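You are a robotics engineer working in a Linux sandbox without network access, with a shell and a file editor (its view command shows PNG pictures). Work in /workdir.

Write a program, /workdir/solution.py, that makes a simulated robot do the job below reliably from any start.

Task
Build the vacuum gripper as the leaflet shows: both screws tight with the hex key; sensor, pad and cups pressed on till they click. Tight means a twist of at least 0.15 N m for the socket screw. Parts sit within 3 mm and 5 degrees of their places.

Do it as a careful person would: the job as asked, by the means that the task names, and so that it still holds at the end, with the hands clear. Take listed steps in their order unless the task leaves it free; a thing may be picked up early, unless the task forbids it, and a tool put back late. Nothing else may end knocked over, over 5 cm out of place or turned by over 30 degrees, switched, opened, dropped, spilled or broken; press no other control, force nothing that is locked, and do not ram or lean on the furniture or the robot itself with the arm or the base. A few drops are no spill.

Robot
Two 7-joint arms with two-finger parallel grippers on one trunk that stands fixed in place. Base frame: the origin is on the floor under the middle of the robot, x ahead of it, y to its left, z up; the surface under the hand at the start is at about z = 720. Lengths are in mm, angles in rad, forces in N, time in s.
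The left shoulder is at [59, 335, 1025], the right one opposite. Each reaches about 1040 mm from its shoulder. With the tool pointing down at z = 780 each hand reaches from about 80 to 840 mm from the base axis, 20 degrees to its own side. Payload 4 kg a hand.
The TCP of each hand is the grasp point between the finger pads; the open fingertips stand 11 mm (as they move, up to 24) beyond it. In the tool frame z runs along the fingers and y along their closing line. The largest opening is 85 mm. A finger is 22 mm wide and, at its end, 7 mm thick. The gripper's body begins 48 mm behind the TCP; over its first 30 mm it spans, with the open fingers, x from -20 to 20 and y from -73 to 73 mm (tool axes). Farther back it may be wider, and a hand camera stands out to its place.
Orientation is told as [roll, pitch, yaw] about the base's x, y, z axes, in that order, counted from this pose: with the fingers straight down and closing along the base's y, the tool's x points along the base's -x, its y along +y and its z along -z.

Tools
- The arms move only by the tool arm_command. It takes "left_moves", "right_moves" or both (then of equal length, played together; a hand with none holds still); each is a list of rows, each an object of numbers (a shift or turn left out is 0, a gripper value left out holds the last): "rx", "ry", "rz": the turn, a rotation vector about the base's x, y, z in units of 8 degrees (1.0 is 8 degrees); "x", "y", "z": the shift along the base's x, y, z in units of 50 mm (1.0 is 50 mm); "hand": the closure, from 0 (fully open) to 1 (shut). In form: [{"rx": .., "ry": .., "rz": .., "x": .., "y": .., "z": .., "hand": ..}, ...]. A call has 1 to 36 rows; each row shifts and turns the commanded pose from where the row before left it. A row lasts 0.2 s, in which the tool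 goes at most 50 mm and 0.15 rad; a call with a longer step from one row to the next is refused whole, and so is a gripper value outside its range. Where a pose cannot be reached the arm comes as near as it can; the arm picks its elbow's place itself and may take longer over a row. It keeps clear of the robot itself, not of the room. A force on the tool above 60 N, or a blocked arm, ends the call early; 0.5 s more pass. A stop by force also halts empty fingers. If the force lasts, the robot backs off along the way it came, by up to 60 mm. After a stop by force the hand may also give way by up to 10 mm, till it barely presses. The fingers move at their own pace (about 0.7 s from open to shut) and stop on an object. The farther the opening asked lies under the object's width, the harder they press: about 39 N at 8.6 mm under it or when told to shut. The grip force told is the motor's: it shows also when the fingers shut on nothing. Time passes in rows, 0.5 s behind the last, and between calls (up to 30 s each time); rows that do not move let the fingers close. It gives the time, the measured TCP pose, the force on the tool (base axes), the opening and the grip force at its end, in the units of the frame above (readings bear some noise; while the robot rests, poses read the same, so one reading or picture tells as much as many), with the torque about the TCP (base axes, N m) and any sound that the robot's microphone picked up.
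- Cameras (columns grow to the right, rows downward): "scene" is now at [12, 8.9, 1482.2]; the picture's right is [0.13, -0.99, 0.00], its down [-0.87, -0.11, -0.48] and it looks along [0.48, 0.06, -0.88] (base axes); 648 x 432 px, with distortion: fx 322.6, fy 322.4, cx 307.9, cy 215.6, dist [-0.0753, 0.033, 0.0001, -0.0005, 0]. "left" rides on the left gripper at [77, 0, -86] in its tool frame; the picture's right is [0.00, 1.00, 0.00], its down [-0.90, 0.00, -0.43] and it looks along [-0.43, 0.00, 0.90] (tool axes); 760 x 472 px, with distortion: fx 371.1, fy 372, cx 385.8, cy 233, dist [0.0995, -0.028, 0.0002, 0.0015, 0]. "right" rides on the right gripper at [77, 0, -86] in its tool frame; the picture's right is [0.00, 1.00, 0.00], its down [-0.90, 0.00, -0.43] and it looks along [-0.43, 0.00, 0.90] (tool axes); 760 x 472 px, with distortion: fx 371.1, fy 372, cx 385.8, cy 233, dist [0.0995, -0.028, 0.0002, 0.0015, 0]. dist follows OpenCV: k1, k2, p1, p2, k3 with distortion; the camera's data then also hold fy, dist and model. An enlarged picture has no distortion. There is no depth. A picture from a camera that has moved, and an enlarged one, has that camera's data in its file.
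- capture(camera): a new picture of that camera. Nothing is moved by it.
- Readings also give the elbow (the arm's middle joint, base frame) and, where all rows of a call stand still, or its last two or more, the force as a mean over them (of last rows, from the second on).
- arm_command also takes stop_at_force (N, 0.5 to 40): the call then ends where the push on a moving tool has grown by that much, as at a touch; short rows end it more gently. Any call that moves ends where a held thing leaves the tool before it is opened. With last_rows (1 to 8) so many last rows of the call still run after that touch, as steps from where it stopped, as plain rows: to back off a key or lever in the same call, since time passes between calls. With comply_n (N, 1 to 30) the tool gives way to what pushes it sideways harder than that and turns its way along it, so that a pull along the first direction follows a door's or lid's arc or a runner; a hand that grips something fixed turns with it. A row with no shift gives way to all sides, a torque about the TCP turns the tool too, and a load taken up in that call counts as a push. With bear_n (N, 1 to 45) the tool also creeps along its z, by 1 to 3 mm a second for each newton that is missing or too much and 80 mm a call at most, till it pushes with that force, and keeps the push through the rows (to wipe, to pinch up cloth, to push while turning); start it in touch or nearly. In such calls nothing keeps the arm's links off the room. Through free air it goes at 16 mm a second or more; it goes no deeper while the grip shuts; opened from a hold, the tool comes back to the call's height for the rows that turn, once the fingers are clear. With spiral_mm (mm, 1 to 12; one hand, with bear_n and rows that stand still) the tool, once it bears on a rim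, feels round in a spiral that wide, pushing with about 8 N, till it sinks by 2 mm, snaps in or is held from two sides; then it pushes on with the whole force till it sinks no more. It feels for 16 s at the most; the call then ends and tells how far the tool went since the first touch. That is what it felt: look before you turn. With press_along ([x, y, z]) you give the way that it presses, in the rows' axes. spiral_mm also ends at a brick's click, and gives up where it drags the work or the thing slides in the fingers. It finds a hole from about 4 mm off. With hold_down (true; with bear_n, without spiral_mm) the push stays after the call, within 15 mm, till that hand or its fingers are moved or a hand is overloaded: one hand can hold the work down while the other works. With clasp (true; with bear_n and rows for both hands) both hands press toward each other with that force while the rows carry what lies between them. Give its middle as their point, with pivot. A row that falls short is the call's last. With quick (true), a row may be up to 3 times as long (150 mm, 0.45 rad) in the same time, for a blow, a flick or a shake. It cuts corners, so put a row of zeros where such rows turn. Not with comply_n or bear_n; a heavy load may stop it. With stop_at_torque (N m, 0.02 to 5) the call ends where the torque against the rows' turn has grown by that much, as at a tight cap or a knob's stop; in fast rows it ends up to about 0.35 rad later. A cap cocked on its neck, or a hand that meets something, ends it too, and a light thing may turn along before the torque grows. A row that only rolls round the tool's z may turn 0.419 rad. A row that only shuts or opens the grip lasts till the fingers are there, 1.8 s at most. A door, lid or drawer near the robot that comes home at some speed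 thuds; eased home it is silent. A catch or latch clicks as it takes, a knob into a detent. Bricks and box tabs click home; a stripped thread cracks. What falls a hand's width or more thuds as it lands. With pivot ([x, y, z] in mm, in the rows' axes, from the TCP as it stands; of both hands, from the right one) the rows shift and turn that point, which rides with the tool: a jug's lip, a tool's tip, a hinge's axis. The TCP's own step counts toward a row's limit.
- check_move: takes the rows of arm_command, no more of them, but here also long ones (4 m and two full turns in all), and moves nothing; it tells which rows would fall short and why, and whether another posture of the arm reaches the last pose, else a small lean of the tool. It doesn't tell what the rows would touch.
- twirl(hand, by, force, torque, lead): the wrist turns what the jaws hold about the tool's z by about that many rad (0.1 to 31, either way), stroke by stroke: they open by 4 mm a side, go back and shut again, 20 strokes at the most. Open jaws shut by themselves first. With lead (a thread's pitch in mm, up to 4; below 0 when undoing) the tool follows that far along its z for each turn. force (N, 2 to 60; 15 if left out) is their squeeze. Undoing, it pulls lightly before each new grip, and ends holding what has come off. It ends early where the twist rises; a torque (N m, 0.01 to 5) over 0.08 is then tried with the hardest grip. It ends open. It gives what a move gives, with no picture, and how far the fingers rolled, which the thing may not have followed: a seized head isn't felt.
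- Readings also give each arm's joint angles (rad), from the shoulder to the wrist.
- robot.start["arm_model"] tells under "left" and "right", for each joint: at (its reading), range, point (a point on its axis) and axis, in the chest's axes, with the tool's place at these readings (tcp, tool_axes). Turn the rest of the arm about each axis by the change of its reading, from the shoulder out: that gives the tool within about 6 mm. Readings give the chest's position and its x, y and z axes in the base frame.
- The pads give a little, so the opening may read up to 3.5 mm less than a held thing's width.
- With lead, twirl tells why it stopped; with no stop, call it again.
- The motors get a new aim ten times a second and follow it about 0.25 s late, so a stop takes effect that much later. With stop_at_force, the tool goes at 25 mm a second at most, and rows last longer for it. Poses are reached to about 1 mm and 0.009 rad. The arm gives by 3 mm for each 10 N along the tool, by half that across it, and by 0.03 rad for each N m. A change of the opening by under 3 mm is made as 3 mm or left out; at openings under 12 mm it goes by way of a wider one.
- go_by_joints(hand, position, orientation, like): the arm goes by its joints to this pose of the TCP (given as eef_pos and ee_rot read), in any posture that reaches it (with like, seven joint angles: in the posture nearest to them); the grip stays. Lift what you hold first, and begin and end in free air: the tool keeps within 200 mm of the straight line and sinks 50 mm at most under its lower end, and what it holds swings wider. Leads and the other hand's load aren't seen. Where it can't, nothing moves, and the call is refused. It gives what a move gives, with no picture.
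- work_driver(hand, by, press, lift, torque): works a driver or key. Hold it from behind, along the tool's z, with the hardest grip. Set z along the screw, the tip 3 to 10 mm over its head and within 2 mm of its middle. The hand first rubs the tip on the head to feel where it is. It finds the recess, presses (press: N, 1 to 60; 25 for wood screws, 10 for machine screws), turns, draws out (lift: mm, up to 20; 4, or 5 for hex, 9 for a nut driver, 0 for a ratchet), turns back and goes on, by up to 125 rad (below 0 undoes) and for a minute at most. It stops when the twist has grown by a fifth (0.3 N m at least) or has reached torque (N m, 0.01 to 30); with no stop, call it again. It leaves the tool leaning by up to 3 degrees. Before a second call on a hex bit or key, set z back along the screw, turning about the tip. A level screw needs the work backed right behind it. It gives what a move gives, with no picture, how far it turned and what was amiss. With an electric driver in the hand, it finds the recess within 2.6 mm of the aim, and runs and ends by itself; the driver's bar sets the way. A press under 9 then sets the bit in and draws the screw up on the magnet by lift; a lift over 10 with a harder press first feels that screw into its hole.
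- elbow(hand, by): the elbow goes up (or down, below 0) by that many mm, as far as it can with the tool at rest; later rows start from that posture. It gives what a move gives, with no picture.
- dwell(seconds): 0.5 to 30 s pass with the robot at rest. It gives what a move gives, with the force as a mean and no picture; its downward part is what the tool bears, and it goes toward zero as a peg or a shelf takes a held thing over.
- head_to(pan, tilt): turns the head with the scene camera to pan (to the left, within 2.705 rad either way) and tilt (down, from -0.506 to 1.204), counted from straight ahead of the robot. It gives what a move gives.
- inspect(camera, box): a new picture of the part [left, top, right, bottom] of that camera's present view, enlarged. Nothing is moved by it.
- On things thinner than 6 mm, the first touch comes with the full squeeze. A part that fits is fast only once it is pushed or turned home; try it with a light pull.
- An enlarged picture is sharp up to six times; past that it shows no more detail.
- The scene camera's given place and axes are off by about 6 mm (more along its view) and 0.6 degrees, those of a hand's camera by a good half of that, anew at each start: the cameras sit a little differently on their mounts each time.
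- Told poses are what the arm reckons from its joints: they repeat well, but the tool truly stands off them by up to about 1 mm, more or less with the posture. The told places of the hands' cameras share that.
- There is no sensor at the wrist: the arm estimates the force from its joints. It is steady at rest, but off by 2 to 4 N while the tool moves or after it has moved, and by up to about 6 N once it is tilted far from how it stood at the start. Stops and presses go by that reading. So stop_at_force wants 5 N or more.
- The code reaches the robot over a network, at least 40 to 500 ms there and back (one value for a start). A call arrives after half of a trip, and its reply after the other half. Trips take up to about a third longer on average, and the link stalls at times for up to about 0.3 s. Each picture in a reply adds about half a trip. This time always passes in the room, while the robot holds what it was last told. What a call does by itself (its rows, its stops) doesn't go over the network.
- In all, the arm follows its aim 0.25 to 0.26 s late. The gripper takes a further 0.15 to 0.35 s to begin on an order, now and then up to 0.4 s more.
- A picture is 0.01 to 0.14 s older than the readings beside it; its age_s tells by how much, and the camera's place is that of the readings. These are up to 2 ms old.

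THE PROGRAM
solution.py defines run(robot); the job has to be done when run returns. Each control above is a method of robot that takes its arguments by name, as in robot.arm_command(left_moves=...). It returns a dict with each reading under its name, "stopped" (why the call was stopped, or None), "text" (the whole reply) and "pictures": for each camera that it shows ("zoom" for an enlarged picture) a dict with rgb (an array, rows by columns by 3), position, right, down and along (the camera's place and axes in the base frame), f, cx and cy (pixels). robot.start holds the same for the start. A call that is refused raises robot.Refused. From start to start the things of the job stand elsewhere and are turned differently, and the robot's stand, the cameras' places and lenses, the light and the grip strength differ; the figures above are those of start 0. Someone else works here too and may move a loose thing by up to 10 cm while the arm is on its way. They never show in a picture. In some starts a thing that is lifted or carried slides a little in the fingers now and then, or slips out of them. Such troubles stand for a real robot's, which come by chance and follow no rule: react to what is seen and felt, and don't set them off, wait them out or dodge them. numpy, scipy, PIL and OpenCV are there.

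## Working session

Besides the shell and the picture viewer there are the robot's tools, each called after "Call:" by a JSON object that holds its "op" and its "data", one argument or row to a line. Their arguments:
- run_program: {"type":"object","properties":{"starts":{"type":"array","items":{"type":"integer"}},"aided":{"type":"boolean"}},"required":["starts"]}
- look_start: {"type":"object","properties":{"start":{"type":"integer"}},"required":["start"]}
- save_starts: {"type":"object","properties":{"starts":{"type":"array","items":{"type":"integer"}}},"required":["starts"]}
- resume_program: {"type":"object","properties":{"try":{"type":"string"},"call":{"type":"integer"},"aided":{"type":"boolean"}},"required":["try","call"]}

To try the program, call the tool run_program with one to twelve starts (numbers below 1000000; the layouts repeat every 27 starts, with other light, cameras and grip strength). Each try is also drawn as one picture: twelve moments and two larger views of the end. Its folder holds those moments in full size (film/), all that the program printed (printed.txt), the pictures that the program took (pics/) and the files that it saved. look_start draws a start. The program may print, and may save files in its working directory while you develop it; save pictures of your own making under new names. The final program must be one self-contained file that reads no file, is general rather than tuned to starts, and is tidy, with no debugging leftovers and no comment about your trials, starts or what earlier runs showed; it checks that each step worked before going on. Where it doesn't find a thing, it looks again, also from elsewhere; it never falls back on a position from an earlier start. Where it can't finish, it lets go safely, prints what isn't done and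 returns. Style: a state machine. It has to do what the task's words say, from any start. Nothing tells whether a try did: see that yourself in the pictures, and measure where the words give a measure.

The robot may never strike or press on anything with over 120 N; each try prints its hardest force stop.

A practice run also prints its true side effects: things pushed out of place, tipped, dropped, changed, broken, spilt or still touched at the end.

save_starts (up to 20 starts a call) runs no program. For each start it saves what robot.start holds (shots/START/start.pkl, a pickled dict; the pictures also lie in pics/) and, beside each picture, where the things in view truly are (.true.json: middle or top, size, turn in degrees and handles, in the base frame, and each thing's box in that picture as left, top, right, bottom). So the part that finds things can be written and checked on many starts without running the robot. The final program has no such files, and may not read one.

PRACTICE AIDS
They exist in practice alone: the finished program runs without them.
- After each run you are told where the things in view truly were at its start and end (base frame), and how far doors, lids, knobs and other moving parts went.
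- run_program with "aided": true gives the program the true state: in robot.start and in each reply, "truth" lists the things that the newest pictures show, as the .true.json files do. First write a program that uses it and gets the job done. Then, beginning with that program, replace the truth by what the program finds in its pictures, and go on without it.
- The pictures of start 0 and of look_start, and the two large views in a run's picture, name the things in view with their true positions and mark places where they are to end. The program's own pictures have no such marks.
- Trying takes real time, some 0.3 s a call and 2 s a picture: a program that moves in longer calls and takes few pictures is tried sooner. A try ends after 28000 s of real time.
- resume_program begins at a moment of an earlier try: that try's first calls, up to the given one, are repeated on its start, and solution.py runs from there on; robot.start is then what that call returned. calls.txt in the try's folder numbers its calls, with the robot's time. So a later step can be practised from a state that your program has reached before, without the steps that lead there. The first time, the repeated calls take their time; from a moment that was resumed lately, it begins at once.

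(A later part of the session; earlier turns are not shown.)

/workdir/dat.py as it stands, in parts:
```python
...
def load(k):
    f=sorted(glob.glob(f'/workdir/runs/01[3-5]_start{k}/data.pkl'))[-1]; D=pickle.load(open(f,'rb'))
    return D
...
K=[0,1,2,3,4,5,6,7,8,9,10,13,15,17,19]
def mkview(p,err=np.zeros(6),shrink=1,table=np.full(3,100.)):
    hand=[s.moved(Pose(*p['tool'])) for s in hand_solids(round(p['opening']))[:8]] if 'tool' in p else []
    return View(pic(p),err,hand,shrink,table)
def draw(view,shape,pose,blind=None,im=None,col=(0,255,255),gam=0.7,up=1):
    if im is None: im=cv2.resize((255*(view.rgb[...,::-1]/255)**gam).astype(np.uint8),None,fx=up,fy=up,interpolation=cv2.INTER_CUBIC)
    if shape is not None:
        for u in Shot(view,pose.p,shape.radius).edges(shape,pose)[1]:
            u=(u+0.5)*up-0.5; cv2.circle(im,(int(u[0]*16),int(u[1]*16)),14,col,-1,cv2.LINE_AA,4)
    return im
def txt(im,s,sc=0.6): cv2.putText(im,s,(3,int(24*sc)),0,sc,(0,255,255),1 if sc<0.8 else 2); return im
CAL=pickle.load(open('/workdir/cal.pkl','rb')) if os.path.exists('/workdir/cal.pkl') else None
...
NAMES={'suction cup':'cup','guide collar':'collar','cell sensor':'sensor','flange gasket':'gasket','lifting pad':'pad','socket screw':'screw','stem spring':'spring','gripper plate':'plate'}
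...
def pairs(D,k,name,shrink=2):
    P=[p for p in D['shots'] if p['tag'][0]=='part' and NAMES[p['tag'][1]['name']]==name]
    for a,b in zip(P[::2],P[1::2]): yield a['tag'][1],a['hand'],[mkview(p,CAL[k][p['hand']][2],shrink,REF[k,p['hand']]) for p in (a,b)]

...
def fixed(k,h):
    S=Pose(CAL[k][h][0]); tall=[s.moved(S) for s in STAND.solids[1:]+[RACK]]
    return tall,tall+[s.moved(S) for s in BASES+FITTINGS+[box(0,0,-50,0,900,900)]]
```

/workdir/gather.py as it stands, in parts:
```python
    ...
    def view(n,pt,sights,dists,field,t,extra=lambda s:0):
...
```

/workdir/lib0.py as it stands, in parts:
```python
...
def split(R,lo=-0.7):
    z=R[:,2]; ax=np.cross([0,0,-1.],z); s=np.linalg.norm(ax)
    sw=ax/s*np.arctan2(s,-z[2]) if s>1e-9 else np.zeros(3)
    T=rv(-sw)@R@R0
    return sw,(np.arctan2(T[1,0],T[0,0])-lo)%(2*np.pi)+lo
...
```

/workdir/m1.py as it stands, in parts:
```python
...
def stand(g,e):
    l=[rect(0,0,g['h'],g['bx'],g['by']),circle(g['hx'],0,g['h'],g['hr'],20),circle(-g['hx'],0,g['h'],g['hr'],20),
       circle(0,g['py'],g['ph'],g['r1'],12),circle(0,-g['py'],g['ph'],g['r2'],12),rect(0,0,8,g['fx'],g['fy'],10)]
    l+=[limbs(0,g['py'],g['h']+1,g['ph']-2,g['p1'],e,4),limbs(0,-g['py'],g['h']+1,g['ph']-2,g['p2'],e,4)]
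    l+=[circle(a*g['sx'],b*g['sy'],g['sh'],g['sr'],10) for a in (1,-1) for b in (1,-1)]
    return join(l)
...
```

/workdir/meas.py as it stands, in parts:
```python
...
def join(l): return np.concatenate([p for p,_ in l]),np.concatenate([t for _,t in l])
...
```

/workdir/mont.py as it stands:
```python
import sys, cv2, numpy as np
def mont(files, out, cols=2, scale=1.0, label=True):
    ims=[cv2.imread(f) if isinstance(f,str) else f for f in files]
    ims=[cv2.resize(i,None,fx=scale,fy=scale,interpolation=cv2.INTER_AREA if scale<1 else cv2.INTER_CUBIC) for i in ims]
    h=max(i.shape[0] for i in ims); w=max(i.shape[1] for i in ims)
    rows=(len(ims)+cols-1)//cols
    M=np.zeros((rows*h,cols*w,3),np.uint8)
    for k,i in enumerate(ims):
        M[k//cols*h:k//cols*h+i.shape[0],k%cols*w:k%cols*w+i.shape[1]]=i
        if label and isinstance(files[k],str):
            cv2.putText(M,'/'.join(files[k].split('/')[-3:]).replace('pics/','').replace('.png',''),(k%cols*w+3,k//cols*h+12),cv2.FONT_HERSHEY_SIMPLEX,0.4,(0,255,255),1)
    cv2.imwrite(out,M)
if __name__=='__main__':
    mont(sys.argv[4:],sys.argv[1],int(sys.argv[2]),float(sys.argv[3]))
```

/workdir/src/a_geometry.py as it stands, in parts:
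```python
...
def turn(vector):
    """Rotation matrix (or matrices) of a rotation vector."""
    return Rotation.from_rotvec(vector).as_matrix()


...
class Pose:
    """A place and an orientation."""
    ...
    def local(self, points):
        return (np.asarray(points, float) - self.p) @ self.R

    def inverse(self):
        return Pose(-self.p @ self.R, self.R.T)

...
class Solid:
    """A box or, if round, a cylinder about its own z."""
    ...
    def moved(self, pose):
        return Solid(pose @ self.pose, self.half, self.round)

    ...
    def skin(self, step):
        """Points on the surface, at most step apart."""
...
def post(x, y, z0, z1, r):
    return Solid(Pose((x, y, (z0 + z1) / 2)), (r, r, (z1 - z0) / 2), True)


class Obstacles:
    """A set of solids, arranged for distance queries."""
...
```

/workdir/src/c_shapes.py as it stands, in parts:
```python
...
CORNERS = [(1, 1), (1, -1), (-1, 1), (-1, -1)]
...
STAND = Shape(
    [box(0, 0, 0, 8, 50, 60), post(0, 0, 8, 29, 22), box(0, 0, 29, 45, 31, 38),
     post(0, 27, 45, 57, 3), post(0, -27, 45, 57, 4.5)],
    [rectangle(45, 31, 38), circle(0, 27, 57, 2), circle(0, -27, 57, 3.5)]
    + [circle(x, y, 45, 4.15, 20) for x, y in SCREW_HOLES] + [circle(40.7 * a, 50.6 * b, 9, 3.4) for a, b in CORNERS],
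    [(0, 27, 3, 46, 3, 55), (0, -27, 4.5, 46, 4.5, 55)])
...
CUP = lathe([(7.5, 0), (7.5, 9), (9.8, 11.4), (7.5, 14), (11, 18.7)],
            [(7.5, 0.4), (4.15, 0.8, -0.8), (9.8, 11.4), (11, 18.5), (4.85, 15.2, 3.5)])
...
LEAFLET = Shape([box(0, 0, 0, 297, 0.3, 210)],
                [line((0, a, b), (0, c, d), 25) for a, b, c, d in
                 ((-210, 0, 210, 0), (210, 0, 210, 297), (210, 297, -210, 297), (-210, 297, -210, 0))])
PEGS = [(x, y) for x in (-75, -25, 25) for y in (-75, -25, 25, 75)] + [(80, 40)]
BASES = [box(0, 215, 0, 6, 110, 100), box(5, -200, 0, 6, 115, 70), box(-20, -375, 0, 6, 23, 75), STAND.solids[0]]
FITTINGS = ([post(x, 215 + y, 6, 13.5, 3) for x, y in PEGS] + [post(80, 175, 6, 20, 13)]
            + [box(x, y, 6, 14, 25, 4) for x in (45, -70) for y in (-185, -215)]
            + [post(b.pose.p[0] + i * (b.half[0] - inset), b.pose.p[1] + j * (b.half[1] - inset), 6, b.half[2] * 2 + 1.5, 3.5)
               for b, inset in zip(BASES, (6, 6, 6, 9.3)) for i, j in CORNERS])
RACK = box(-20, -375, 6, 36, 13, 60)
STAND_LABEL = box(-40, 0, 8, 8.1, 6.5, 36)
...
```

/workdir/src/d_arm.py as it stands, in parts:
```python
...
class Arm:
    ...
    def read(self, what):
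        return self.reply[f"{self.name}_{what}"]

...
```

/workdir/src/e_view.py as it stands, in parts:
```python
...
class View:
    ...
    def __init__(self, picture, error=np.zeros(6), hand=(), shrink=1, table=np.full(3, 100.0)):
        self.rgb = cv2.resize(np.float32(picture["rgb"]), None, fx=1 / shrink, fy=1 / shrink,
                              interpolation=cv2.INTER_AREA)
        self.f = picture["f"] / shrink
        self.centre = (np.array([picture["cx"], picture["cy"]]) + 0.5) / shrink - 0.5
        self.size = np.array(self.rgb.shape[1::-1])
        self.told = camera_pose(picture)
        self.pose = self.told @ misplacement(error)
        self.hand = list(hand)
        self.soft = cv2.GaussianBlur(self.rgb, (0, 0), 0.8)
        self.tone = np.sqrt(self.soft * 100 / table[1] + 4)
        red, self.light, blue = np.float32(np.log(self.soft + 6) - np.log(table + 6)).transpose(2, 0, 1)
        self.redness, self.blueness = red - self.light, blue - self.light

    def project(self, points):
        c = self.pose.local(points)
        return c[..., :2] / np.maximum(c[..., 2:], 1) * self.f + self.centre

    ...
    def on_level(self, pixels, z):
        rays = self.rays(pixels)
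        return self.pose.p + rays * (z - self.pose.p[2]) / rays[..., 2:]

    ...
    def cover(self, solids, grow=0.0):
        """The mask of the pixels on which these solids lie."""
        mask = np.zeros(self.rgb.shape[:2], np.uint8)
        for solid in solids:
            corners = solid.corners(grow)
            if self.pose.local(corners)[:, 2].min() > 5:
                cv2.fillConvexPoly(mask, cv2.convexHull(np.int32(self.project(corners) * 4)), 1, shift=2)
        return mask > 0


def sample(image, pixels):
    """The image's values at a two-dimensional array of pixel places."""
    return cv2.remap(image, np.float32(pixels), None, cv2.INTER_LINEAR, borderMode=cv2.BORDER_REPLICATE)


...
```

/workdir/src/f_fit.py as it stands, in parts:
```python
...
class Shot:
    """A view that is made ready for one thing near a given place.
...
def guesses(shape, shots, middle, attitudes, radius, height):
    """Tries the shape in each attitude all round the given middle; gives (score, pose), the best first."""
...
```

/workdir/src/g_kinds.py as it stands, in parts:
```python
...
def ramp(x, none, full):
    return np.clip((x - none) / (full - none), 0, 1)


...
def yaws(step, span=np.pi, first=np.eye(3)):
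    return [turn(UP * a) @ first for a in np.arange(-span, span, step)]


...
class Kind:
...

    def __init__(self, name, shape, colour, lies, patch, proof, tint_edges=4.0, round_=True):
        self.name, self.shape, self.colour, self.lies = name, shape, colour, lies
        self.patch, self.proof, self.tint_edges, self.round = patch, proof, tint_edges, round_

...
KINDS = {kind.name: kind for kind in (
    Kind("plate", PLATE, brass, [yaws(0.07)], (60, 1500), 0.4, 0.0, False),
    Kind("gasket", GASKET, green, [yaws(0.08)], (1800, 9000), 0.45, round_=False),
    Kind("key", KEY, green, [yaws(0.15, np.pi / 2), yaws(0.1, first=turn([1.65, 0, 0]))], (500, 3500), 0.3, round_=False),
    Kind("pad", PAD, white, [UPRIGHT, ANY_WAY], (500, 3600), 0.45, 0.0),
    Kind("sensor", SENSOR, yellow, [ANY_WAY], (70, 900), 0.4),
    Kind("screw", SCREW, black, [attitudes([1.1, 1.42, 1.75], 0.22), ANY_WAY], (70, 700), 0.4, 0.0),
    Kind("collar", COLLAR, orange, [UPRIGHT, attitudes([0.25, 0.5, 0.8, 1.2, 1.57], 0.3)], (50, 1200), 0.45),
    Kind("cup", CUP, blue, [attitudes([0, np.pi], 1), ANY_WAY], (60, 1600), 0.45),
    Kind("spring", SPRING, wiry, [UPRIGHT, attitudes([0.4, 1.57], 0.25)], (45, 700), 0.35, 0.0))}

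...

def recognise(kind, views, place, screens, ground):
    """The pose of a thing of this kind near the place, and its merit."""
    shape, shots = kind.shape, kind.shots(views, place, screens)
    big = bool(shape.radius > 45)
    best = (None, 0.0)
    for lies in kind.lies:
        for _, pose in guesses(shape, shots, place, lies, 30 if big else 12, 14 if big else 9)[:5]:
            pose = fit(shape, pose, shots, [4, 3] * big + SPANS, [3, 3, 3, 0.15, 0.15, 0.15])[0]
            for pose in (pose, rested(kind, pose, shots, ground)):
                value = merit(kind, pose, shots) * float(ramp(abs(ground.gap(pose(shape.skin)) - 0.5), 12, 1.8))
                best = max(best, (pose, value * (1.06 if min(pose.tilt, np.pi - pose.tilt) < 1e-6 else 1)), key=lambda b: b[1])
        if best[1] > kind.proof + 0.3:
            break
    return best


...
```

```bash
cd /workdir; cat > src/h_bench.py <<'EOF'
# ---------------------------------------------------------------------------------------------
# The bench: what is known to stand where
# ---------------------------------------------------------------------------------------------

TABLE_TOP = box(0, 0, -50, 0, 900, 900)


class Thing:
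    """A loose thing; seat is the name of its place once it is mounted."""

    def __init__(self, kind, pose):
        self.kind, self.pose, self.seat = kind, pose, None

    @property
    def middle(self):
        return self.pose(self.kind.shape.middle)

    @property
    def solids(self):
        return [s.moved(self.pose) for s in self.kind.shape.solids]


class Bench:
    """The stand with the fixtures that go with it, the leaflet (in the stand's frame) and the things found."""

    def __init__(self, stand, leaflet):
        self.stand, self.leaflet, self.things = stand, leaflet, []

    def fixed(self, solids):
        return [s.moved(self.stand) for s in solids]

    def sheet(self, margin):
        sheet = LEAFLET.solids[0]
        return self.fixed([Solid(self.leaflet @ sheet.pose, sheet.half + margin)])

    def screens(self, but=None):
        """All that may hide something."""
        return (self.fixed(STAND.solids[1:] + [RACK, SOCKET]) + self.sheet(0)
                + [s for thing in self.things if thing is not but for s in thing.solids])

    def obstacles(self, but=None):
        return Obstacles(self.screens(but) + self.sheet(9) + self.fixed([TABLE_TOP, *BASES, *FITTINGS]))

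    def of_kind(self, name):
        return [thing for thing in self.things if thing.kind.name == name]


def find_stand(view):
    """The stand's rough place in a picture of the whole bench, by the pattern that the grey bases make."""
    cell = 3.0
    x, y = np.meshgrid(np.arange(250, 1050, cell), np.arange(-800, 800, cell), indexing="ij")
    redness = sample(view.redness - view.blueness / 2, view.project(np.stack([x, y, 0 * x + TABLE + 4], -1)))
    grey = np.float32(ramp(redness - np.percentile(redness, 25), 0, 0.4))
    u, v = np.meshgrid(np.arange(-180, 181, cell), np.arange(-510, 511, cell), indexing="ij")
    outside = np.min([np.maximum(abs(u - b.pose.p[0]) - b.half[0], abs(v - b.pose.p[1]) - b.half[1]) for b in BASES], 0)
    pattern = np.float32(-np.clip(outside / 3, -1, 1) * (abs(outside) < 18))
    pattern[pattern < 0] *= -pattern[pattern > 0].sum() / pattern[pattern < 0].sum()
    match = cv2.matchTemplate(grey, pattern, cv2.TM_CCORR)
    at = np.unravel_index(match.argmax(), match.shape)
    return Pose((x[at] + 180, y[at] + 510, TABLE))


def find_leaflet(view, stand):
    """The leaflet's pose in the stand's frame, and the share of its border that bears it out."""
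    shot = Shot(view, stand.p, 0)
    lies = [R for lean in (0.5, 0.56, 0.62) for R in yaws(0.04, 0.13, turn([0, lean, 0]))]
    fits = [fit(LEAFLET, pose, [shot], [9, 6, 4, 3, 2], [10, 10, 0, 0, 0.03, 0.05])
            for _, pose in guesses(LEAFLET, [shot], stand((238, 35, 126)), lies, 100, 0)[:6]]
    pose, share, _ = max(fits, key=lambda f: f[1])
    return stand.inverse() @ pose, share


def table_colour(views):
    """The table is the least red of what these views show."""
    pixels = np.vstack([v.soft[::4, ::4].reshape(-1, 3) for v in views])
    redness = np.concatenate([v.redness[::4, ::4].ravel() for v in views])
    return np.median(pixels[redness < np.percentile(redness, 30)], 0)


def calibrate(views, stand):
    """Fits the stand's pose and the camera's error to views from all sides; gives both and how well they fit."""
    shots = [Shot(view, stand.p, STAND.radius) for view in views]
    seen = [guesses(STAND, [shot], stand(STAND.middle), yaws(0.04, 0.1), 30, 0)[0][1].p for shot in shots]
    error = np.zeros(6)
    pose, share, _ = fit(STAND, Pose(np.median(seen, 0)), shots, [7, 6, 5, 4, 3, 2, 1.5, 1, 0.7, 0.5, 0.5],
                         [10, 10, 0, 0, 0, 0.05], error=error)
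    return pose, error, share


def spots(view, bench, kinds):
    """Places in the view where the colour of one of these kinds shows and no known thing lies."""
    scale = view.scale(view.on_level(view.size / 2, TABLE))
    known = [s for thing in bench.things for s in thing.solids]
    free = ~view.cover(view.hand + known + bench.sheet(0) + bench.fixed([RACK, SOCKET]), 4.0)
    for kind in kinds:
        mask = np.uint8((kind.colour(view, scale) > 0.5) & free)
        mask = cv2.morphologyEx(mask, cv2.MORPH_CLOSE, np.ones((int(2 * scale),) * 2))
        mask = cv2.morphologyEx(mask, cv2.MORPH_OPEN, np.ones((int(kind.grain * scale),) * 2))
        _, _, stats, centres = cv2.connectedComponentsWithStats(mask)
        for area, centre in zip(stats[1:, 4] / scale ** 2, centres[1:]):
            if kind.patch[0] < area < kind.patch[1]:
                yield kind, view.on_level(centre, TABLE + 4 + min(kind.shape.middle[2], 12)), area
EOF
python3 - <<'EOF'
s=open('/workdir/src/c_shapes.py').read()
s=s.replace("for x, y in PEGS] + [post(80, 175, 6, 20, 13)]\n","for x, y in PEGS]\n").replace("RACK = box(","SOCKET = post(80, 175, 6, 20, 13)\nRACK = box(")
open('/workdir/src/c_shapes.py','w').write(s)
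s=open('/workdir/dat.py').read()
s=s.replace("STAND.solids[1:]+[RACK]]","STAND.solids[1:]+[RACK,SOCKET]]")
open('/workdir/dat.py','w').write(s)
EOF
cat > t11.py <<'EOF'
from dat import *
ims=[]; LF={}
for k in K:
    D=load(k); sc=[p for p in D['shots'] if p['hand']=='scene']
    v=mkview(sc[0]); S=find_stand(v); t0=time.time()
    L,share=find_leaflet(v,S); LF[k]=(L.p,L.R)
    out=[]
    for h in('left','right'):
        V=[mkview(p) for p in D['shots'] if p['hand']==h and p['tag'][0]=='cal']
        P,e,sh=calibrate(V,S); out.append((np.round(P.p-CAL[k][h][0],1)[:2].tolist(),round(sh,2)))
    print(k,np.round(S.p-CAL[k]['left'][0]),np.round(L.p),round(L.tilt,2),round(L.yaw,2),round(share,2),out,round(time.time()-t0,1))
    ims.append(draw(v,LEAFLET,S@L)[:260,130:470])
pickle.dump(LF,open('leaf.pkl','wb'))
mont(ims,'v/a.png',5,1)
EOF
python3 t11.py
```

```text
Traceback (most recent call last):
  File "/workdir/t11.py", line 6, in <module>
    L,share=find_leaflet(v,S); LF[k]=(L.p,L.R)
            ~~~~~~~~~~~~^^^^^
  File "/workdir/src/h_bench.py", line 68, in find_leaflet
    for _, pose in guesses(LEAFLET, [shot], stand((238, 35, 126)), lies, 100, 0)[:6]]
                   ~~~~~~~^^^^^^^^^^^^^^^^^^^^^^^^^^^^^^^^^^^^^^^^^^^^^^^^^^^^^^
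  File "/workdir/src/f_fit.py", line 125, in guesses
    maps = edge_directions(shot.tone, zoom) + ([] if shot.tint is None else [shot.tint])
           ~~~~~~~~~~~~~~~^^^^^^^^^^^^^^^^^
  File "/workdir/src/f_fit.py", line 106, in edge_directions
    gx, gy = cv2.Sobel(tone, cv2.CV_32F, 1, 0, scale=1 / 8), cv2.Sobel(tone, cv2.CV_32F, 0, 1, scale=1 / 8)
             ~~~~~~~~~^^^^^^^^^^^^^^^^^^^^^^^^^^^^^^^^^^^^^
cv2.error: OpenCV(4.12.0) /io/opencv/modules/imgproc/src/filter.simd.hpp:3096: error: (-213:The function/feature is not implemented) Unsupported combination of buffer format (=22), and destination format (=21) in function 'getLinearColumnFilter'
```

View /workdir/v/a.png

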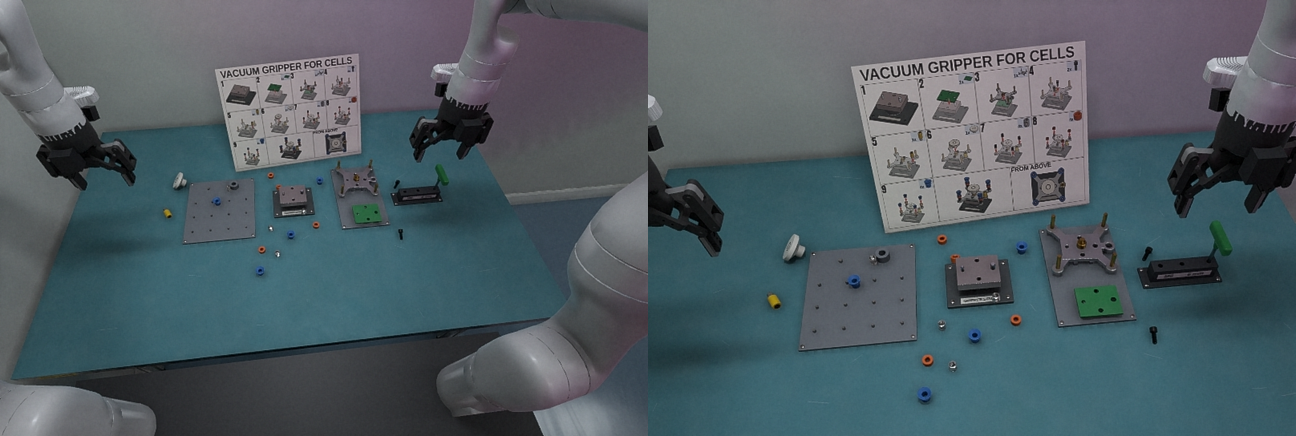

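```bash
cd /workdir; sed -i 's/self.tone = np.sqrt(self.soft \* 100 \/ table\[1\] + 4)/self.tone = np.float32(np.sqrt(self.soft * 100 \/ table[1] + 4))/' src/e_view.py; python3 t11.py
```

```text
0 [ 4. -2.  0.] [160. 109.  -1.] 0.55 -0.01 0.87 [([-0.0, -0.0], np.float32(0.79)), ([0.0, 0.0], np.float32(0.83))] 1.9
1 [-5. -5.  0.] [160.   5.  -1.] 0.54 0.02 0.75 [([-0.0, 0.0], np.float32(0.85)), ([-0.0, 0.0], np.float32(0.88))] 1.8
2 [-9.  2.  0.] [166. -71.  -4.] 0.5 -0.02 0.98 [([0.0, 0.0], np.float32(0.78)), ([0.0, 0.0], np.float32(0.84))] 1.8
3 [9. 3. 0.] [177.   4.   4.] 0.6 -0.01 0.88 [([-0.0, 0.0], np.float32(0.85)), ([-0.0, 0.0], np.float32(0.88))] 1.7
4 [13.  2.  0.] [170. -39.  -2.] 0.53 0.1 0.88 [([-0.0, 0.0], np.float32(0.86)), ([-0.0, -0.0], np.float32(0.89))] 1.6
5 [15. -2.  0.] [159. -31.   2.] 0.58 0.01 0.81 [([-0.0, -0.0], np.float32(0.77)), ([-0.0, -0.0], np.float32(0.81))] 1.7
6 [-7.  3.  0.] [158.  13.   2.] 0.58 0.1 0.98 [([-0.0, -0.0], np.float32(0.87)), ([-0.0, -0.0], np.float32(0.8))] 2.0
7 [-3. -6.  0.] [152.  24.   3.] 0.6 -0.05 0.82 [([-0.0, 0.0], np.float32(0.87)), ([-0.0, -0.0], np.float32(0.85))] 1.7
8 [ 9. -2.  0.] [163.   1.  -0.] 0.55 -0.04 0.79 [([-0.0, -0.0], np.float32(0.86)), ([-0.0, -0.0], np.float32(0.82))] 1.9
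9 [ -8. -14.   0.] [181.  29.  -5.] 0.49 -0.0 0.96 [([0.0, -0.0], np.float32(0.8)), ([-0.0, 0.0], np.float32(0.86))] 1.4
10 [0. 7. 0.] [154. -70.  -5.] 0.48 0.03 0.97 [([-0.0, 0.0], np.float32(0.77)), ([-0.0, -0.0], np.float32(0.89))] 1.8
13 [ 1. -8.  0.] [175.   0.  -5.] 0.49 -0.0 0.98 [([0.0, 0.0], np.float32(0.76)), ([-0.0, -0.0], np.float32(0.78))] 1.8
15 [-0. -7.  0.] [156. -22.   8.] 0.65 0.01 0.82 [([-0.0, 0.0], np.float32(0.8)), ([0.0, -0.0], np.float32(0.78))] 1.9
17 [12.  7.  0.] [184. 107.  -1.] 0.55 0.01 0.91 [([-0.0, 0.0], np.float32(0.85)), ([0.0, -0.0], np.float32(0.88))] 1.8
19 [3. 6. 0.] [163.  80.  -5.] 0.49 -0.01 0.9 [([0.0, 0.0], np.float32(0.87)), ([-0.0, -0.0], np.float32(0.87))] 1.8
```

View /workdir/v/a.png

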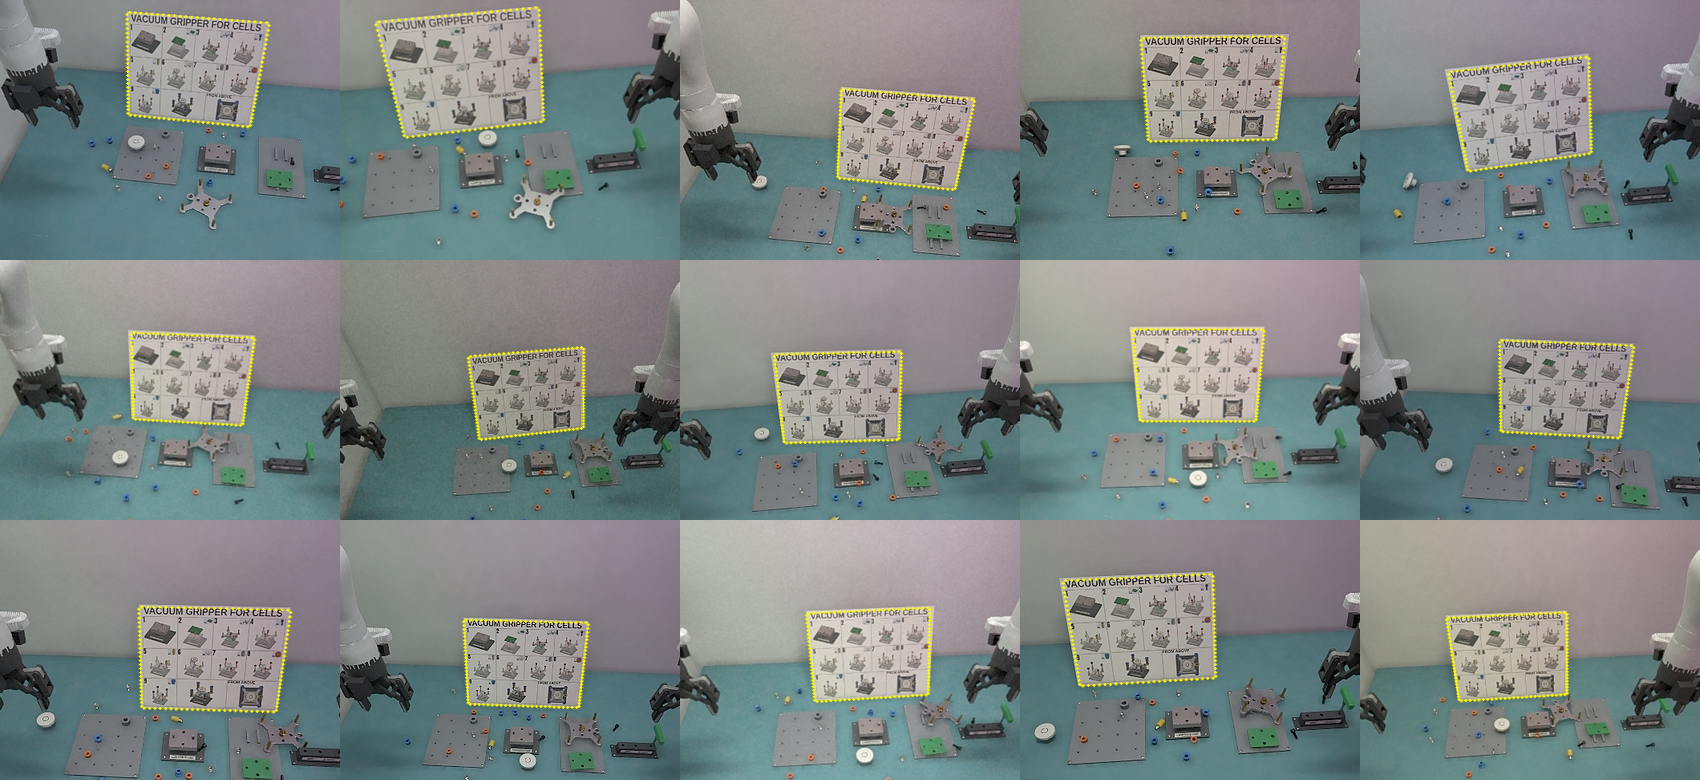

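```bash
cd /workdir; python3 - <<'EOF'
s=open('/workdir/src/g_kinds.py').read()
s=s.replace("""    def __init__(self, name, shape, colour, lies, patch, proof, tint_edges=4.0, round_=True):
        self.name, self.shape, self.colour, self.lies = name, shape, colour, lies
""","""    def __init__(self, name, shape, colour, lies, patch, grain, proof, tint_edges=4.0, round_=True):
        self.name, self.shape, self.colour, self.lies, self.grain = name, shape, colour, lies, grain
""")
for a,b in (("(60, 1500), 0.4, 0.0","(120, 900), 9, 0.3, 0.0"),("(1800, 9000), 0.45","(1800, 9000), 8, 0.45"),("(500, 3500), 0.3","(500, 3500), 6, 0.3"),("(500, 3600), 0.45","(500, 3600), 10, 0.45"),("(70, 900), 0.4","(70, 900), 5, 0.4"),("(70, 700), 0.4","(70, 700), 4, 0.4"),("(50, 1200), 0.45","(50, 1200), 2, 0.45"),("(60, 1600), 0.45","(60, 1600), 2, 0.45"),("(45, 700), 0.35","(45, 700), 7, 0.35")):
    assert a in s,a; s=s.replace(a,b)
open('/workdir/src/g_kinds.py','w').write(s)
EOF
cat > t12.py <<'EOF'
from dat import *
import sys
LF=pickle.load(open('leaf.pkl','rb'))
names=sys.argv[1].split(','); ims=[]; miss=[]
for k in K:
    D=load(k); B=Bench(Pose(CAL[k]['left'][0]),Pose(*LF[k])); found=[]
    for p in D['shots']:
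        if p['tag'][0]!='survey': continue
        v=mkview(p,CAL[k][p['hand']][2],1,REF[k,p['hand']])
        found+=[(kind.name,q,a,v) for kind,q,a in spots(v,B,[KINDS[n] for n in names])]
    out=[]
    for n in names:
        T=[np.array(t['centre']) for t in D['truth'] if NAMES[t['name']]==n]; F=[f for f in found if f[0]==n]
        d=[min([np.linalg.norm((f[1]-t)[:2]) for f in F] or [99]) for t in T]
        false=[]
        for f in F:
            if all(np.linalg.norm((f[1]-t)[:2])>25 for t in T) and all(np.linalg.norm(f[1]-g[1])>15 for g in false): false.append(f)
        out.append(f"{n} d{max(d):.0f} F{len(false)}")
        if n!='cup':
          for f in false:
            u=np.int32(f[3].project(f[1])); im=cv2.copyMakeBorder(draw(f[3],None,None),60,60,60,60,0)[u[1]:u[1]+120,u[0]:u[0]+120]
            if im.shape[:2]==(120,120): ims.append(txt(im.copy(),f'{k} {n[:3]} {f[2]:.0f}',.45))
        for t,x in zip(T,d):
            if x>20:
                V=[mkview(p,CAL[k][p['hand']][2],1,REF[k,p['hand']]) for p in D['shots'] if p['tag'][0]=='survey']
                v=min(V,key=lambda v:np.linalg.norm(v.project(t)-v.size/2)); u=np.int32(v.project(t)); im=cv2.copyMakeBorder(draw(v,None,None),60,60,60,60,0)[u[1]:u[1]+120,u[0]:u[0]+120]
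                if im.shape[:2]==(120,120): miss.append(txt(im.copy(),f'MISS {k} {n[:3]}',.45))
    print(k,' | '.join(out))
print(len(ims),len(miss)); mont((miss+ims)[:96],'v/a.png',12,1)
EOF
python3 t12.py plate,gasket,pad,sensor,screw,collar,cup,spring
```

```text
0 plate d3 F1 | gasket d1 F0 | pad d4 F22 | sensor d5 F1 | screw d4 F5 | collar d2 F0 | cup d4 F3 | spring d5 F35
1 plate d3 F1 | gasket d2 F0 | pad d2 F15 | sensor d3 F2 | screw d5 F3 | collar d2 F0 | cup d4 F6 | spring d3 F51
2 plate d2 F1 | gasket d3 F1 | pad d1 F20 | sensor d8 F0 | screw d5 F4 | collar d2 F0 | cup d2 F6 | spring d111 F53
3 plate d2 F1 | gasket d2 F0 | pad d5 F13 | sensor d6 F0 | screw d4 F4 | collar d1 F0 | cup d2 F2 | spring d44 F48
4 plate d5 F1 | gasket d1 F0 | pad d1 F14 | sensor d7 F1 | screw d4 F3 | collar d2 F0 | cup d2 F4 | spring d7 F48
5 plate d5 F1 | gasket d1 F0 | pad d5 F16 | sensor d6 F2 | screw d5 F5 | collar d1 F0 | cup d1 F7 | spring d2 F61
6 plate d5 F1 | gasket d3 F0 | pad d3 F14 | sensor d2 F0 | screw d6 F4 | collar d3 F0 | cup d3 F2 | spring d2 F52
7 plate d1 F1 | gasket d2 F0 | pad d2 F13 | sensor d1 F1 | screw d6 F4 | collar d2 F0 | cup d3 F2 | spring d6 F46
8 plate d3 F1 | gasket d1 F0 | pad d3 F10 | sensor d6 F1 | screw d3 F4 | collar d2 F0 | cup d4 F7 | spring d2 F58
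9 plate d1 F0 | gasket d1 F0 | pad d3 F17 | sensor d4 F2 | screw d6 F1 | collar d2 F0 | cup d1 F4 | spring d3 F53
10 plate d2 F1 | gasket d1 F0 | pad d3 F20 | sensor d8 F2 | screw d3 F5 | collar d2 F0 | cup d2 F5 | spring d33 F53
13 plate d313 F1 | gasket d1 F0 | pad d1 F20 | sensor d3 F1 | screw d2 F4 | collar d3 F0 | cup d3 F6 | spring d134 F53
15 plate d5 F1 | gasket d3 F0 | pad d2 F11 | sensor d6 F0 | screw d6 F6 | collar d1 F0 | cup d2 F2 | spring d1 F41
17 plate d6 F1 | gasket d2 F0 | pad d3 F13 | sensor d6 F1 | screw d5 F11 | collar d1 F0 | cup d2 F2 | spring d3 F39
19 plate d4 F1 | gasket d2 F0 | pad d5 F13 | sensor d5 F0 | screw d5 F5 | collar d3 F0 | cup d2 F2 | spring d58 F49
1068 6
```

View /workdir/v/a.png

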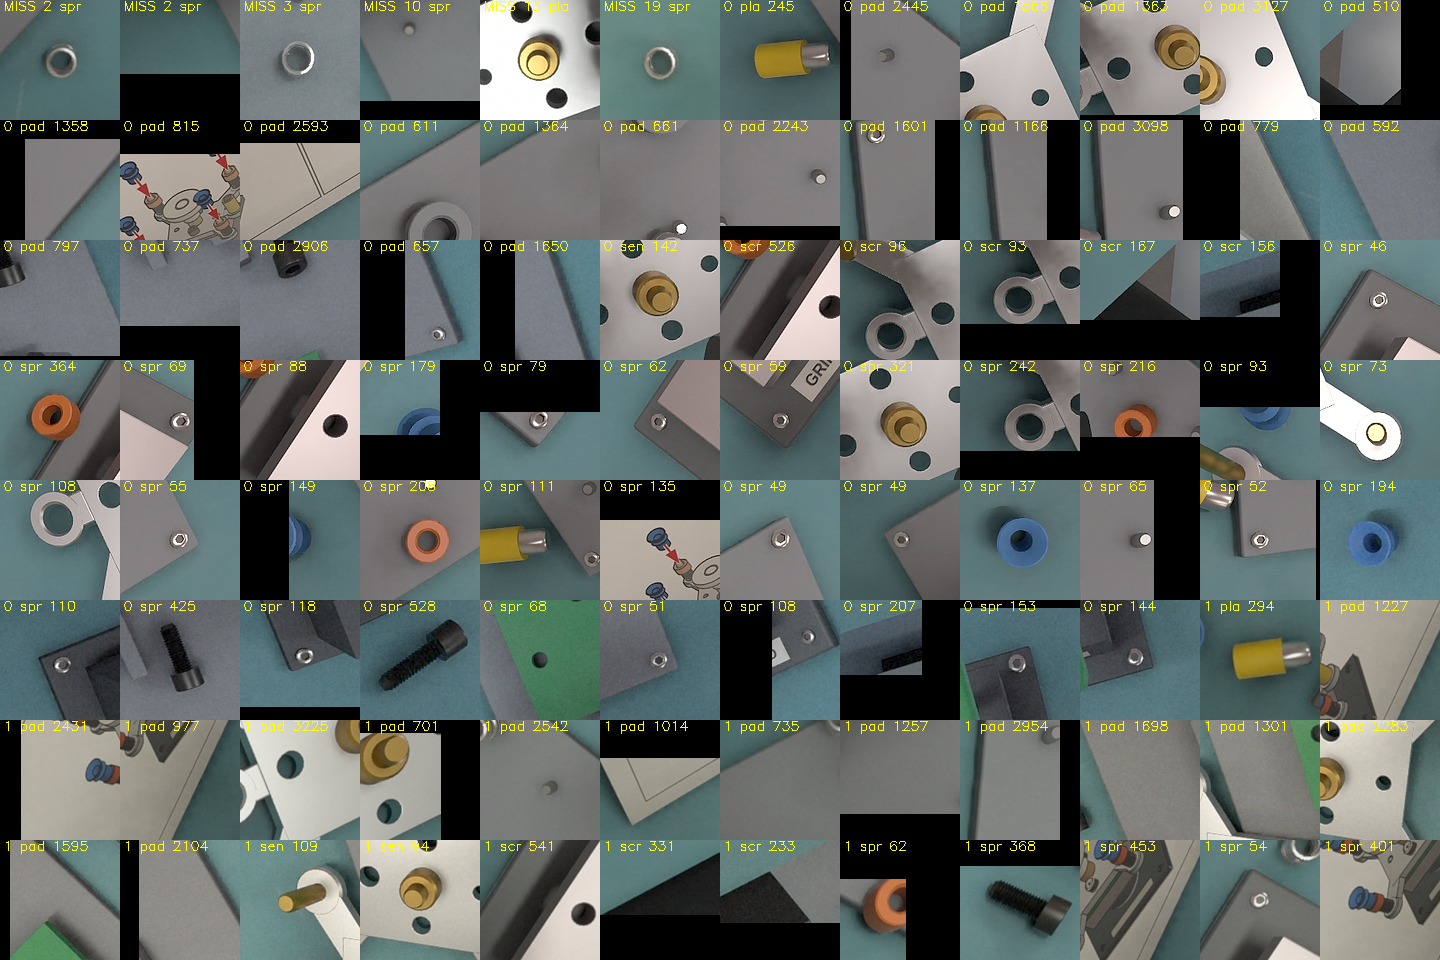

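```bash
cd /workdir; python3 - <<'EOF'
s=open('/workdir/src/e_view.py').read()
old=s[s.index("            corners = solid.corners(grow)\n"):s.index("        return mask > 0")]
new='''            corners = solid.corners(grow)
            if self.pose.local(corners)[:, 2].min() < 20:
                corners = Solid(solid.pose, solid.half + grow, solid.round).skin(15)
                corners = corners[self.pose.local(corners)[:, 2] > 20]
            if len(corners):
                cv2.fillConvexPoly(mask, cv2.convexHull(np.int32(self.project(corners) * 4)), 1, shift=2)
'''
s=s.replace(old,new)
open('/workdir/src/e_view.py','w').write(s)
s=open('/workdir/src/h_bench.py').read()
s=s[:s.index("def spots(")]+'''def spots(kind, view, bench):
    """Places in the view where the kind's colour shows and no known thing lies."""
    scale = view.scale(view.on_level(view.size / 2, TABLE))
    bolts = bench.fixed(BOLTS + [STAND_LABEL]) * (kind.colour is wiry)
    mask = np.uint8((kind.colour(view, scale) > 0.5) & ~view.cover(view.hand + bench.screens() + bolts, 2.0))
    disc = cv2.getStructuringElement(cv2.MORPH_ELLIPSE, (int(kind.grain * scale) | 1,) * 2)
    mask = cv2.morphologyEx(cv2.morphologyEx(mask, cv2.MORPH_CLOSE, disc), cv2.MORPH_OPEN, disc)
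    _, _, stats, centres = cv2.connectedComponentsWithStats(mask)
    return [view.on_level(centre, TABLE + 4 + min(kind.shape.middle[2], 12))
            for area, centre in zip(stats[1:, 4] / scale ** 2, centres[1:]) if kind.patch[0] < area < kind.patch[1]]


def sightings(kind, views, bench):
    """Where things of this kind seem to lie in these views, as (merit, place), the likeliest first."""
    screens, ground = bench.screens(), bench.obstacles()
    found = []
    for view in views:
        for place in spots(kind, view, bench):
            pose, value = recognise(kind, [view], place, screens, ground, quick=True)
            found.append((value, pose(kind.shape.middle) if value > kind.proof else place))
    found.sort(key=lambda f: -f[0])
    return [f for i, f in enumerate(found) if all(np.linalg.norm((f[1] - g[1])[:2]) > 11 for g in found[:i])]
'''
open('/workdir/src/h_bench.py','w').write(s)
s=open('/workdir/src/c_shapes.py').read()
old=s[s.index("FITTINGS = "):s.index("SOCKET = ")]
new='''BOLTS = [post(b.pose.p[0] + i * (b.half[0] - inset), b.pose.p[1] + j * (b.half[1] - inset), 6, b.half[2] * 2 + 1.5, 3.5)
         for b, inset in zip(BASES, (6, 6, 6, 9.3)) for i, j in CORNERS]
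FITTINGS = (BOLTS + [post(x, 215 + y, 6, 13.5, 3) for x, y in PEGS]
            + [box(x, y, 6, 14, 25, 4) for x in (45, -70) for y in (-185, -215)])
'''
open('/workdir/src/c_shapes.py','w').write(s.replace(old,new))
s=open('/workdir/src/g_kinds.py').read()
s=s.replace("def recognise(kind, views, place, screens, ground):","def recognise(kind, views, place, screens, ground, quick=False):")
s=s.replace("14 if big else 9)[:5]:","14 if big else 9)[:2 if quick else 5]:")
open('/workdir/src/g_kinds.py','w').write(s)
EOF
cat > t12.py <<'EOF'
from dat import *
import sys
from multiprocessing import Pool
LF=pickle.load(open('leaf.pkl','rb'))
names='plate,gasket,pad,sensor,screw,collar,cup,spring'.split(','); CNT=dict(zip(names,(1,1,1,1,2,4,4,4)))
def crop(v,q,s):
    u=np.clip(np.int32(v.project(q)),0,v.size); return txt(cv2.copyMakeBorder(draw(v,None,None),60,60,60,60,0)[u[1]:u[1]+120,u[0]:u[0]+120].copy(),s,.4)
def one(k):
    ims=[]; t0=time.time()
    D=load(k); B=Bench(Pose(CAL[k]['left'][0]),Pose(*LF[k]))
    V=[mkview(p,CAL[k][p['hand']][2],1,REF[k,p['hand']]) for p in D['shots'] if p['tag'][0]=='survey']
    near=lambda t:min(V,key=lambda v:np.linalg.norm(v.project(t)-v.size/2))
    out=[]
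    for n in names:
        kind=KINDS[n]; F=sightings(kind,V,B)
        T=[np.array(t['centre']) for t in D['truth'] if NAMES[t['name']]==n]
        ok=[any(np.linalg.norm((f[1]-t)[:2])<12 for t in T) for f in F]
        if n=='cup': ok=[o or (i<4) for i,o in enumerate(ok)]
        for t in T:
            if all(np.linalg.norm((f[1]-t)[:2])>12 for f in F): ims.append(crop(near(t),t,f'MISS {k} {n[:3]}'))
        lo=min([f[0] for f,o in zip(F,ok) if o] or [0]); hi=max([f[0] for f,o in zip(F,ok) if not o] or [0])
        for f,o in zip(F,ok):
            if (not o and f[0]>lo) or (o and f[0]<.35): ims.append(crop(near(f[1]),f[1],f'{"LOW" if o else "F"} {k} {n[:3]} {f[0]:.2f}'))
        out.append(f"{n[:3]} {lo:.2f}/{hi:.2f}({len(F)-sum(ok)})")
        tall,allf=fixed(k,'left')
        for T,h,W in pairs(D,k,n,2): B.things.append(Thing(kind,recognise(kind,W,np.array(T['centre']),tall,Obstacles(allf))[0]))
        if n=='cup':
            for f in F[:4]:
                if all(np.linalg.norm(f[1]-t.middle)>12 for t in B.things): B.things.append(Thing(kind,Pose(f[1]-CUP.middle)))
    print(k,' '.join(out),round(time.time()-t0),flush=True); return ims
ims=sum(Pool(2).map(one,[int(x) for x in sys.argv[1:]] or K),[])
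print(len(ims)); mont(ims[:60],'v/a.png',12,1)
EOF
python3 t12.py
```

```text
2 pla 0.42/0.04(1) gas 0.67/0.14(1) pad 1.05/0.33(12) sen 0.65/0.42(1) scr 0.78/0.55(4) col 0.85/0.00(0) cup 0.79/0.00(0) spr 0.69/0.90(30) 46
0 pla 0.69/0.03(1) gas 1.04/0.00(0) pad 1.05/0.24(10) sen 0.37/0.00(0) scr 0.67/0.44(4) col 0.90/0.00(0) cup 0.82/0.00(0) spr 0.76/0.70(25) 47
3 pla 0.83/0.06(1) gas 0.99/0.00(0) pad 0.96/0.25(10) sen 0.90/0.00(0) scr 0.38/0.48(4) col 0.95/0.00(0) cup 0.88/0.00(0) spr 0.69/0.92(28) 39
1 pla 0.64/0.02(1) gas 0.97/0.00(0) pad 1.06/0.26(7) sen 0.68/0.06(1) scr 0.48/0.33(6) col 0.87/0.00(0) cup 0.88/0.00(0) spr 0.67/0.79(22) 37
4 pla 0.77/0.03(1) gas 1.01/0.00(0) pad 0.87/0.20(8) sen 0.75/0.00(0) scr 0.64/0.37(2) col 0.90/0.00(0) cup 0.88/0.00(0) spr 0.52/0.89(27) 40
6 pla 0.70/0.09(1) gas 0.93/0.00(0) pad 1.06/0.16(9) sen 0.60/0.00(0) scr 0.49/0.37(3) col 0.89/0.00(0) cup 0.93/0.00(0) spr 0.66/0.51(18) 40
7 pla 0.78/0.04(1) gas 1.00/0.00(0) pad 1.05/0.19(10) sen 0.44/0.00(0) scr 0.43/0.50(4) col 0.78/0.00(0) cup 0.75/0.00(0) spr 0.69/0.50(23) 36
5 pla 0.62/0.04(1) gas 1.05/0.00(0) pad 1.02/0.46(12) sen 0.60/0.00(0) scr 0.63/0.55(7) col 0.89/0.00(0) cup 0.51/0.00(0) spr 0.78/0.62(25) 48
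8 pla 0.67/0.05(1) gas 0.98/0.00(0) pad 1.06/0.13(6) sen 0.84/0.00(0) scr 0.70/0.48(3) col 0.81/0.00(0) cup 0.86/0.00(0) spr 0.61/0.55(33) 38
10 pla 0.70/0.01(1) gas 1.01/0.00(0) pad 1.05/0.51(8) sen 0.51/0.00(0) scr 0.38/0.46(3) col 0.77/0.00(0) cup 0.29/0.00(0) spr 0.64/0.58(21) 32
9 pla 0.81/0.03(1) gas 1.03/0.00(0) pad 1.04/0.33(14) sen 0.76/0.00(0) scr 0.44/0.40(2) col 0.96/0.00(0) cup 0.92/0.00(0) spr 0.52/0.56(24) 35
13 pla 0.60/0.06(1) gas 1.04/0.00(0) pad 1.06/0.32(12) sen 0.47/0.00(0) scr 0.41/0.50(5) col 0.85/0.00(0) cup 0.89/0.36(1) spr 0.43/0.73(28) 37
15 pla 0.67/0.02(1) gas 1.03/0.00(0) pad 1.06/0.22(11) sen 0.47/0.00(0) scr 0.52/0.54(6) col 0.84/0.00(0) cup 0.89/0.00(0) spr 0.73/0.76(23) 39
19 pla 0.70/0.04(1) gas 0.82/0.00(0) pad 1.05/0.23(9) sen 0.73/0.00(0) scr 0.76/0.46(3) col 0.91/0.00(0) cup 0.37/0.00(0) spr 0.67/0.67(22) 35
17 pla 0.22/0.04(1) gas 1.03/0.00(0) pad 1.06/0.19(9) sen 0.55/0.00(0) scr 0.69/0.56(10) col 0.83/0.00(0) cup 0.83/0.00(0) spr 0.72/0.94(25) 37
32
```

View /workdir/v/a.png

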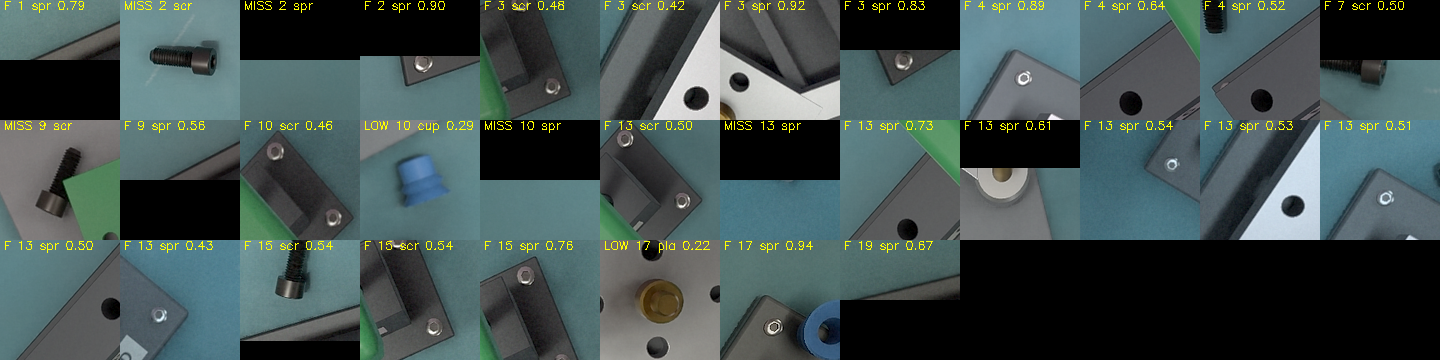

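```bash
cd /workdir; cat > t13.py <<'EOF'
from dat import *
ims=[]
for k in K[::2]+[13]:
    D=load(k)
    for T,h,V in list(pairs(D,k,'spring',1))[:(4 if k==13 else 1)]:
        for v in V:
            u=np.int32(v.project(np.array(T['centre']))); ims.append(txt(draw(v,None,None)[u[1]-130:u[1]+130,u[0]-130:u[0]+130].copy(),str(k)))
mont(ims[:24],'v/a.png',6,1)
EOF
python3 t13.py
```

```text
(no output)
```

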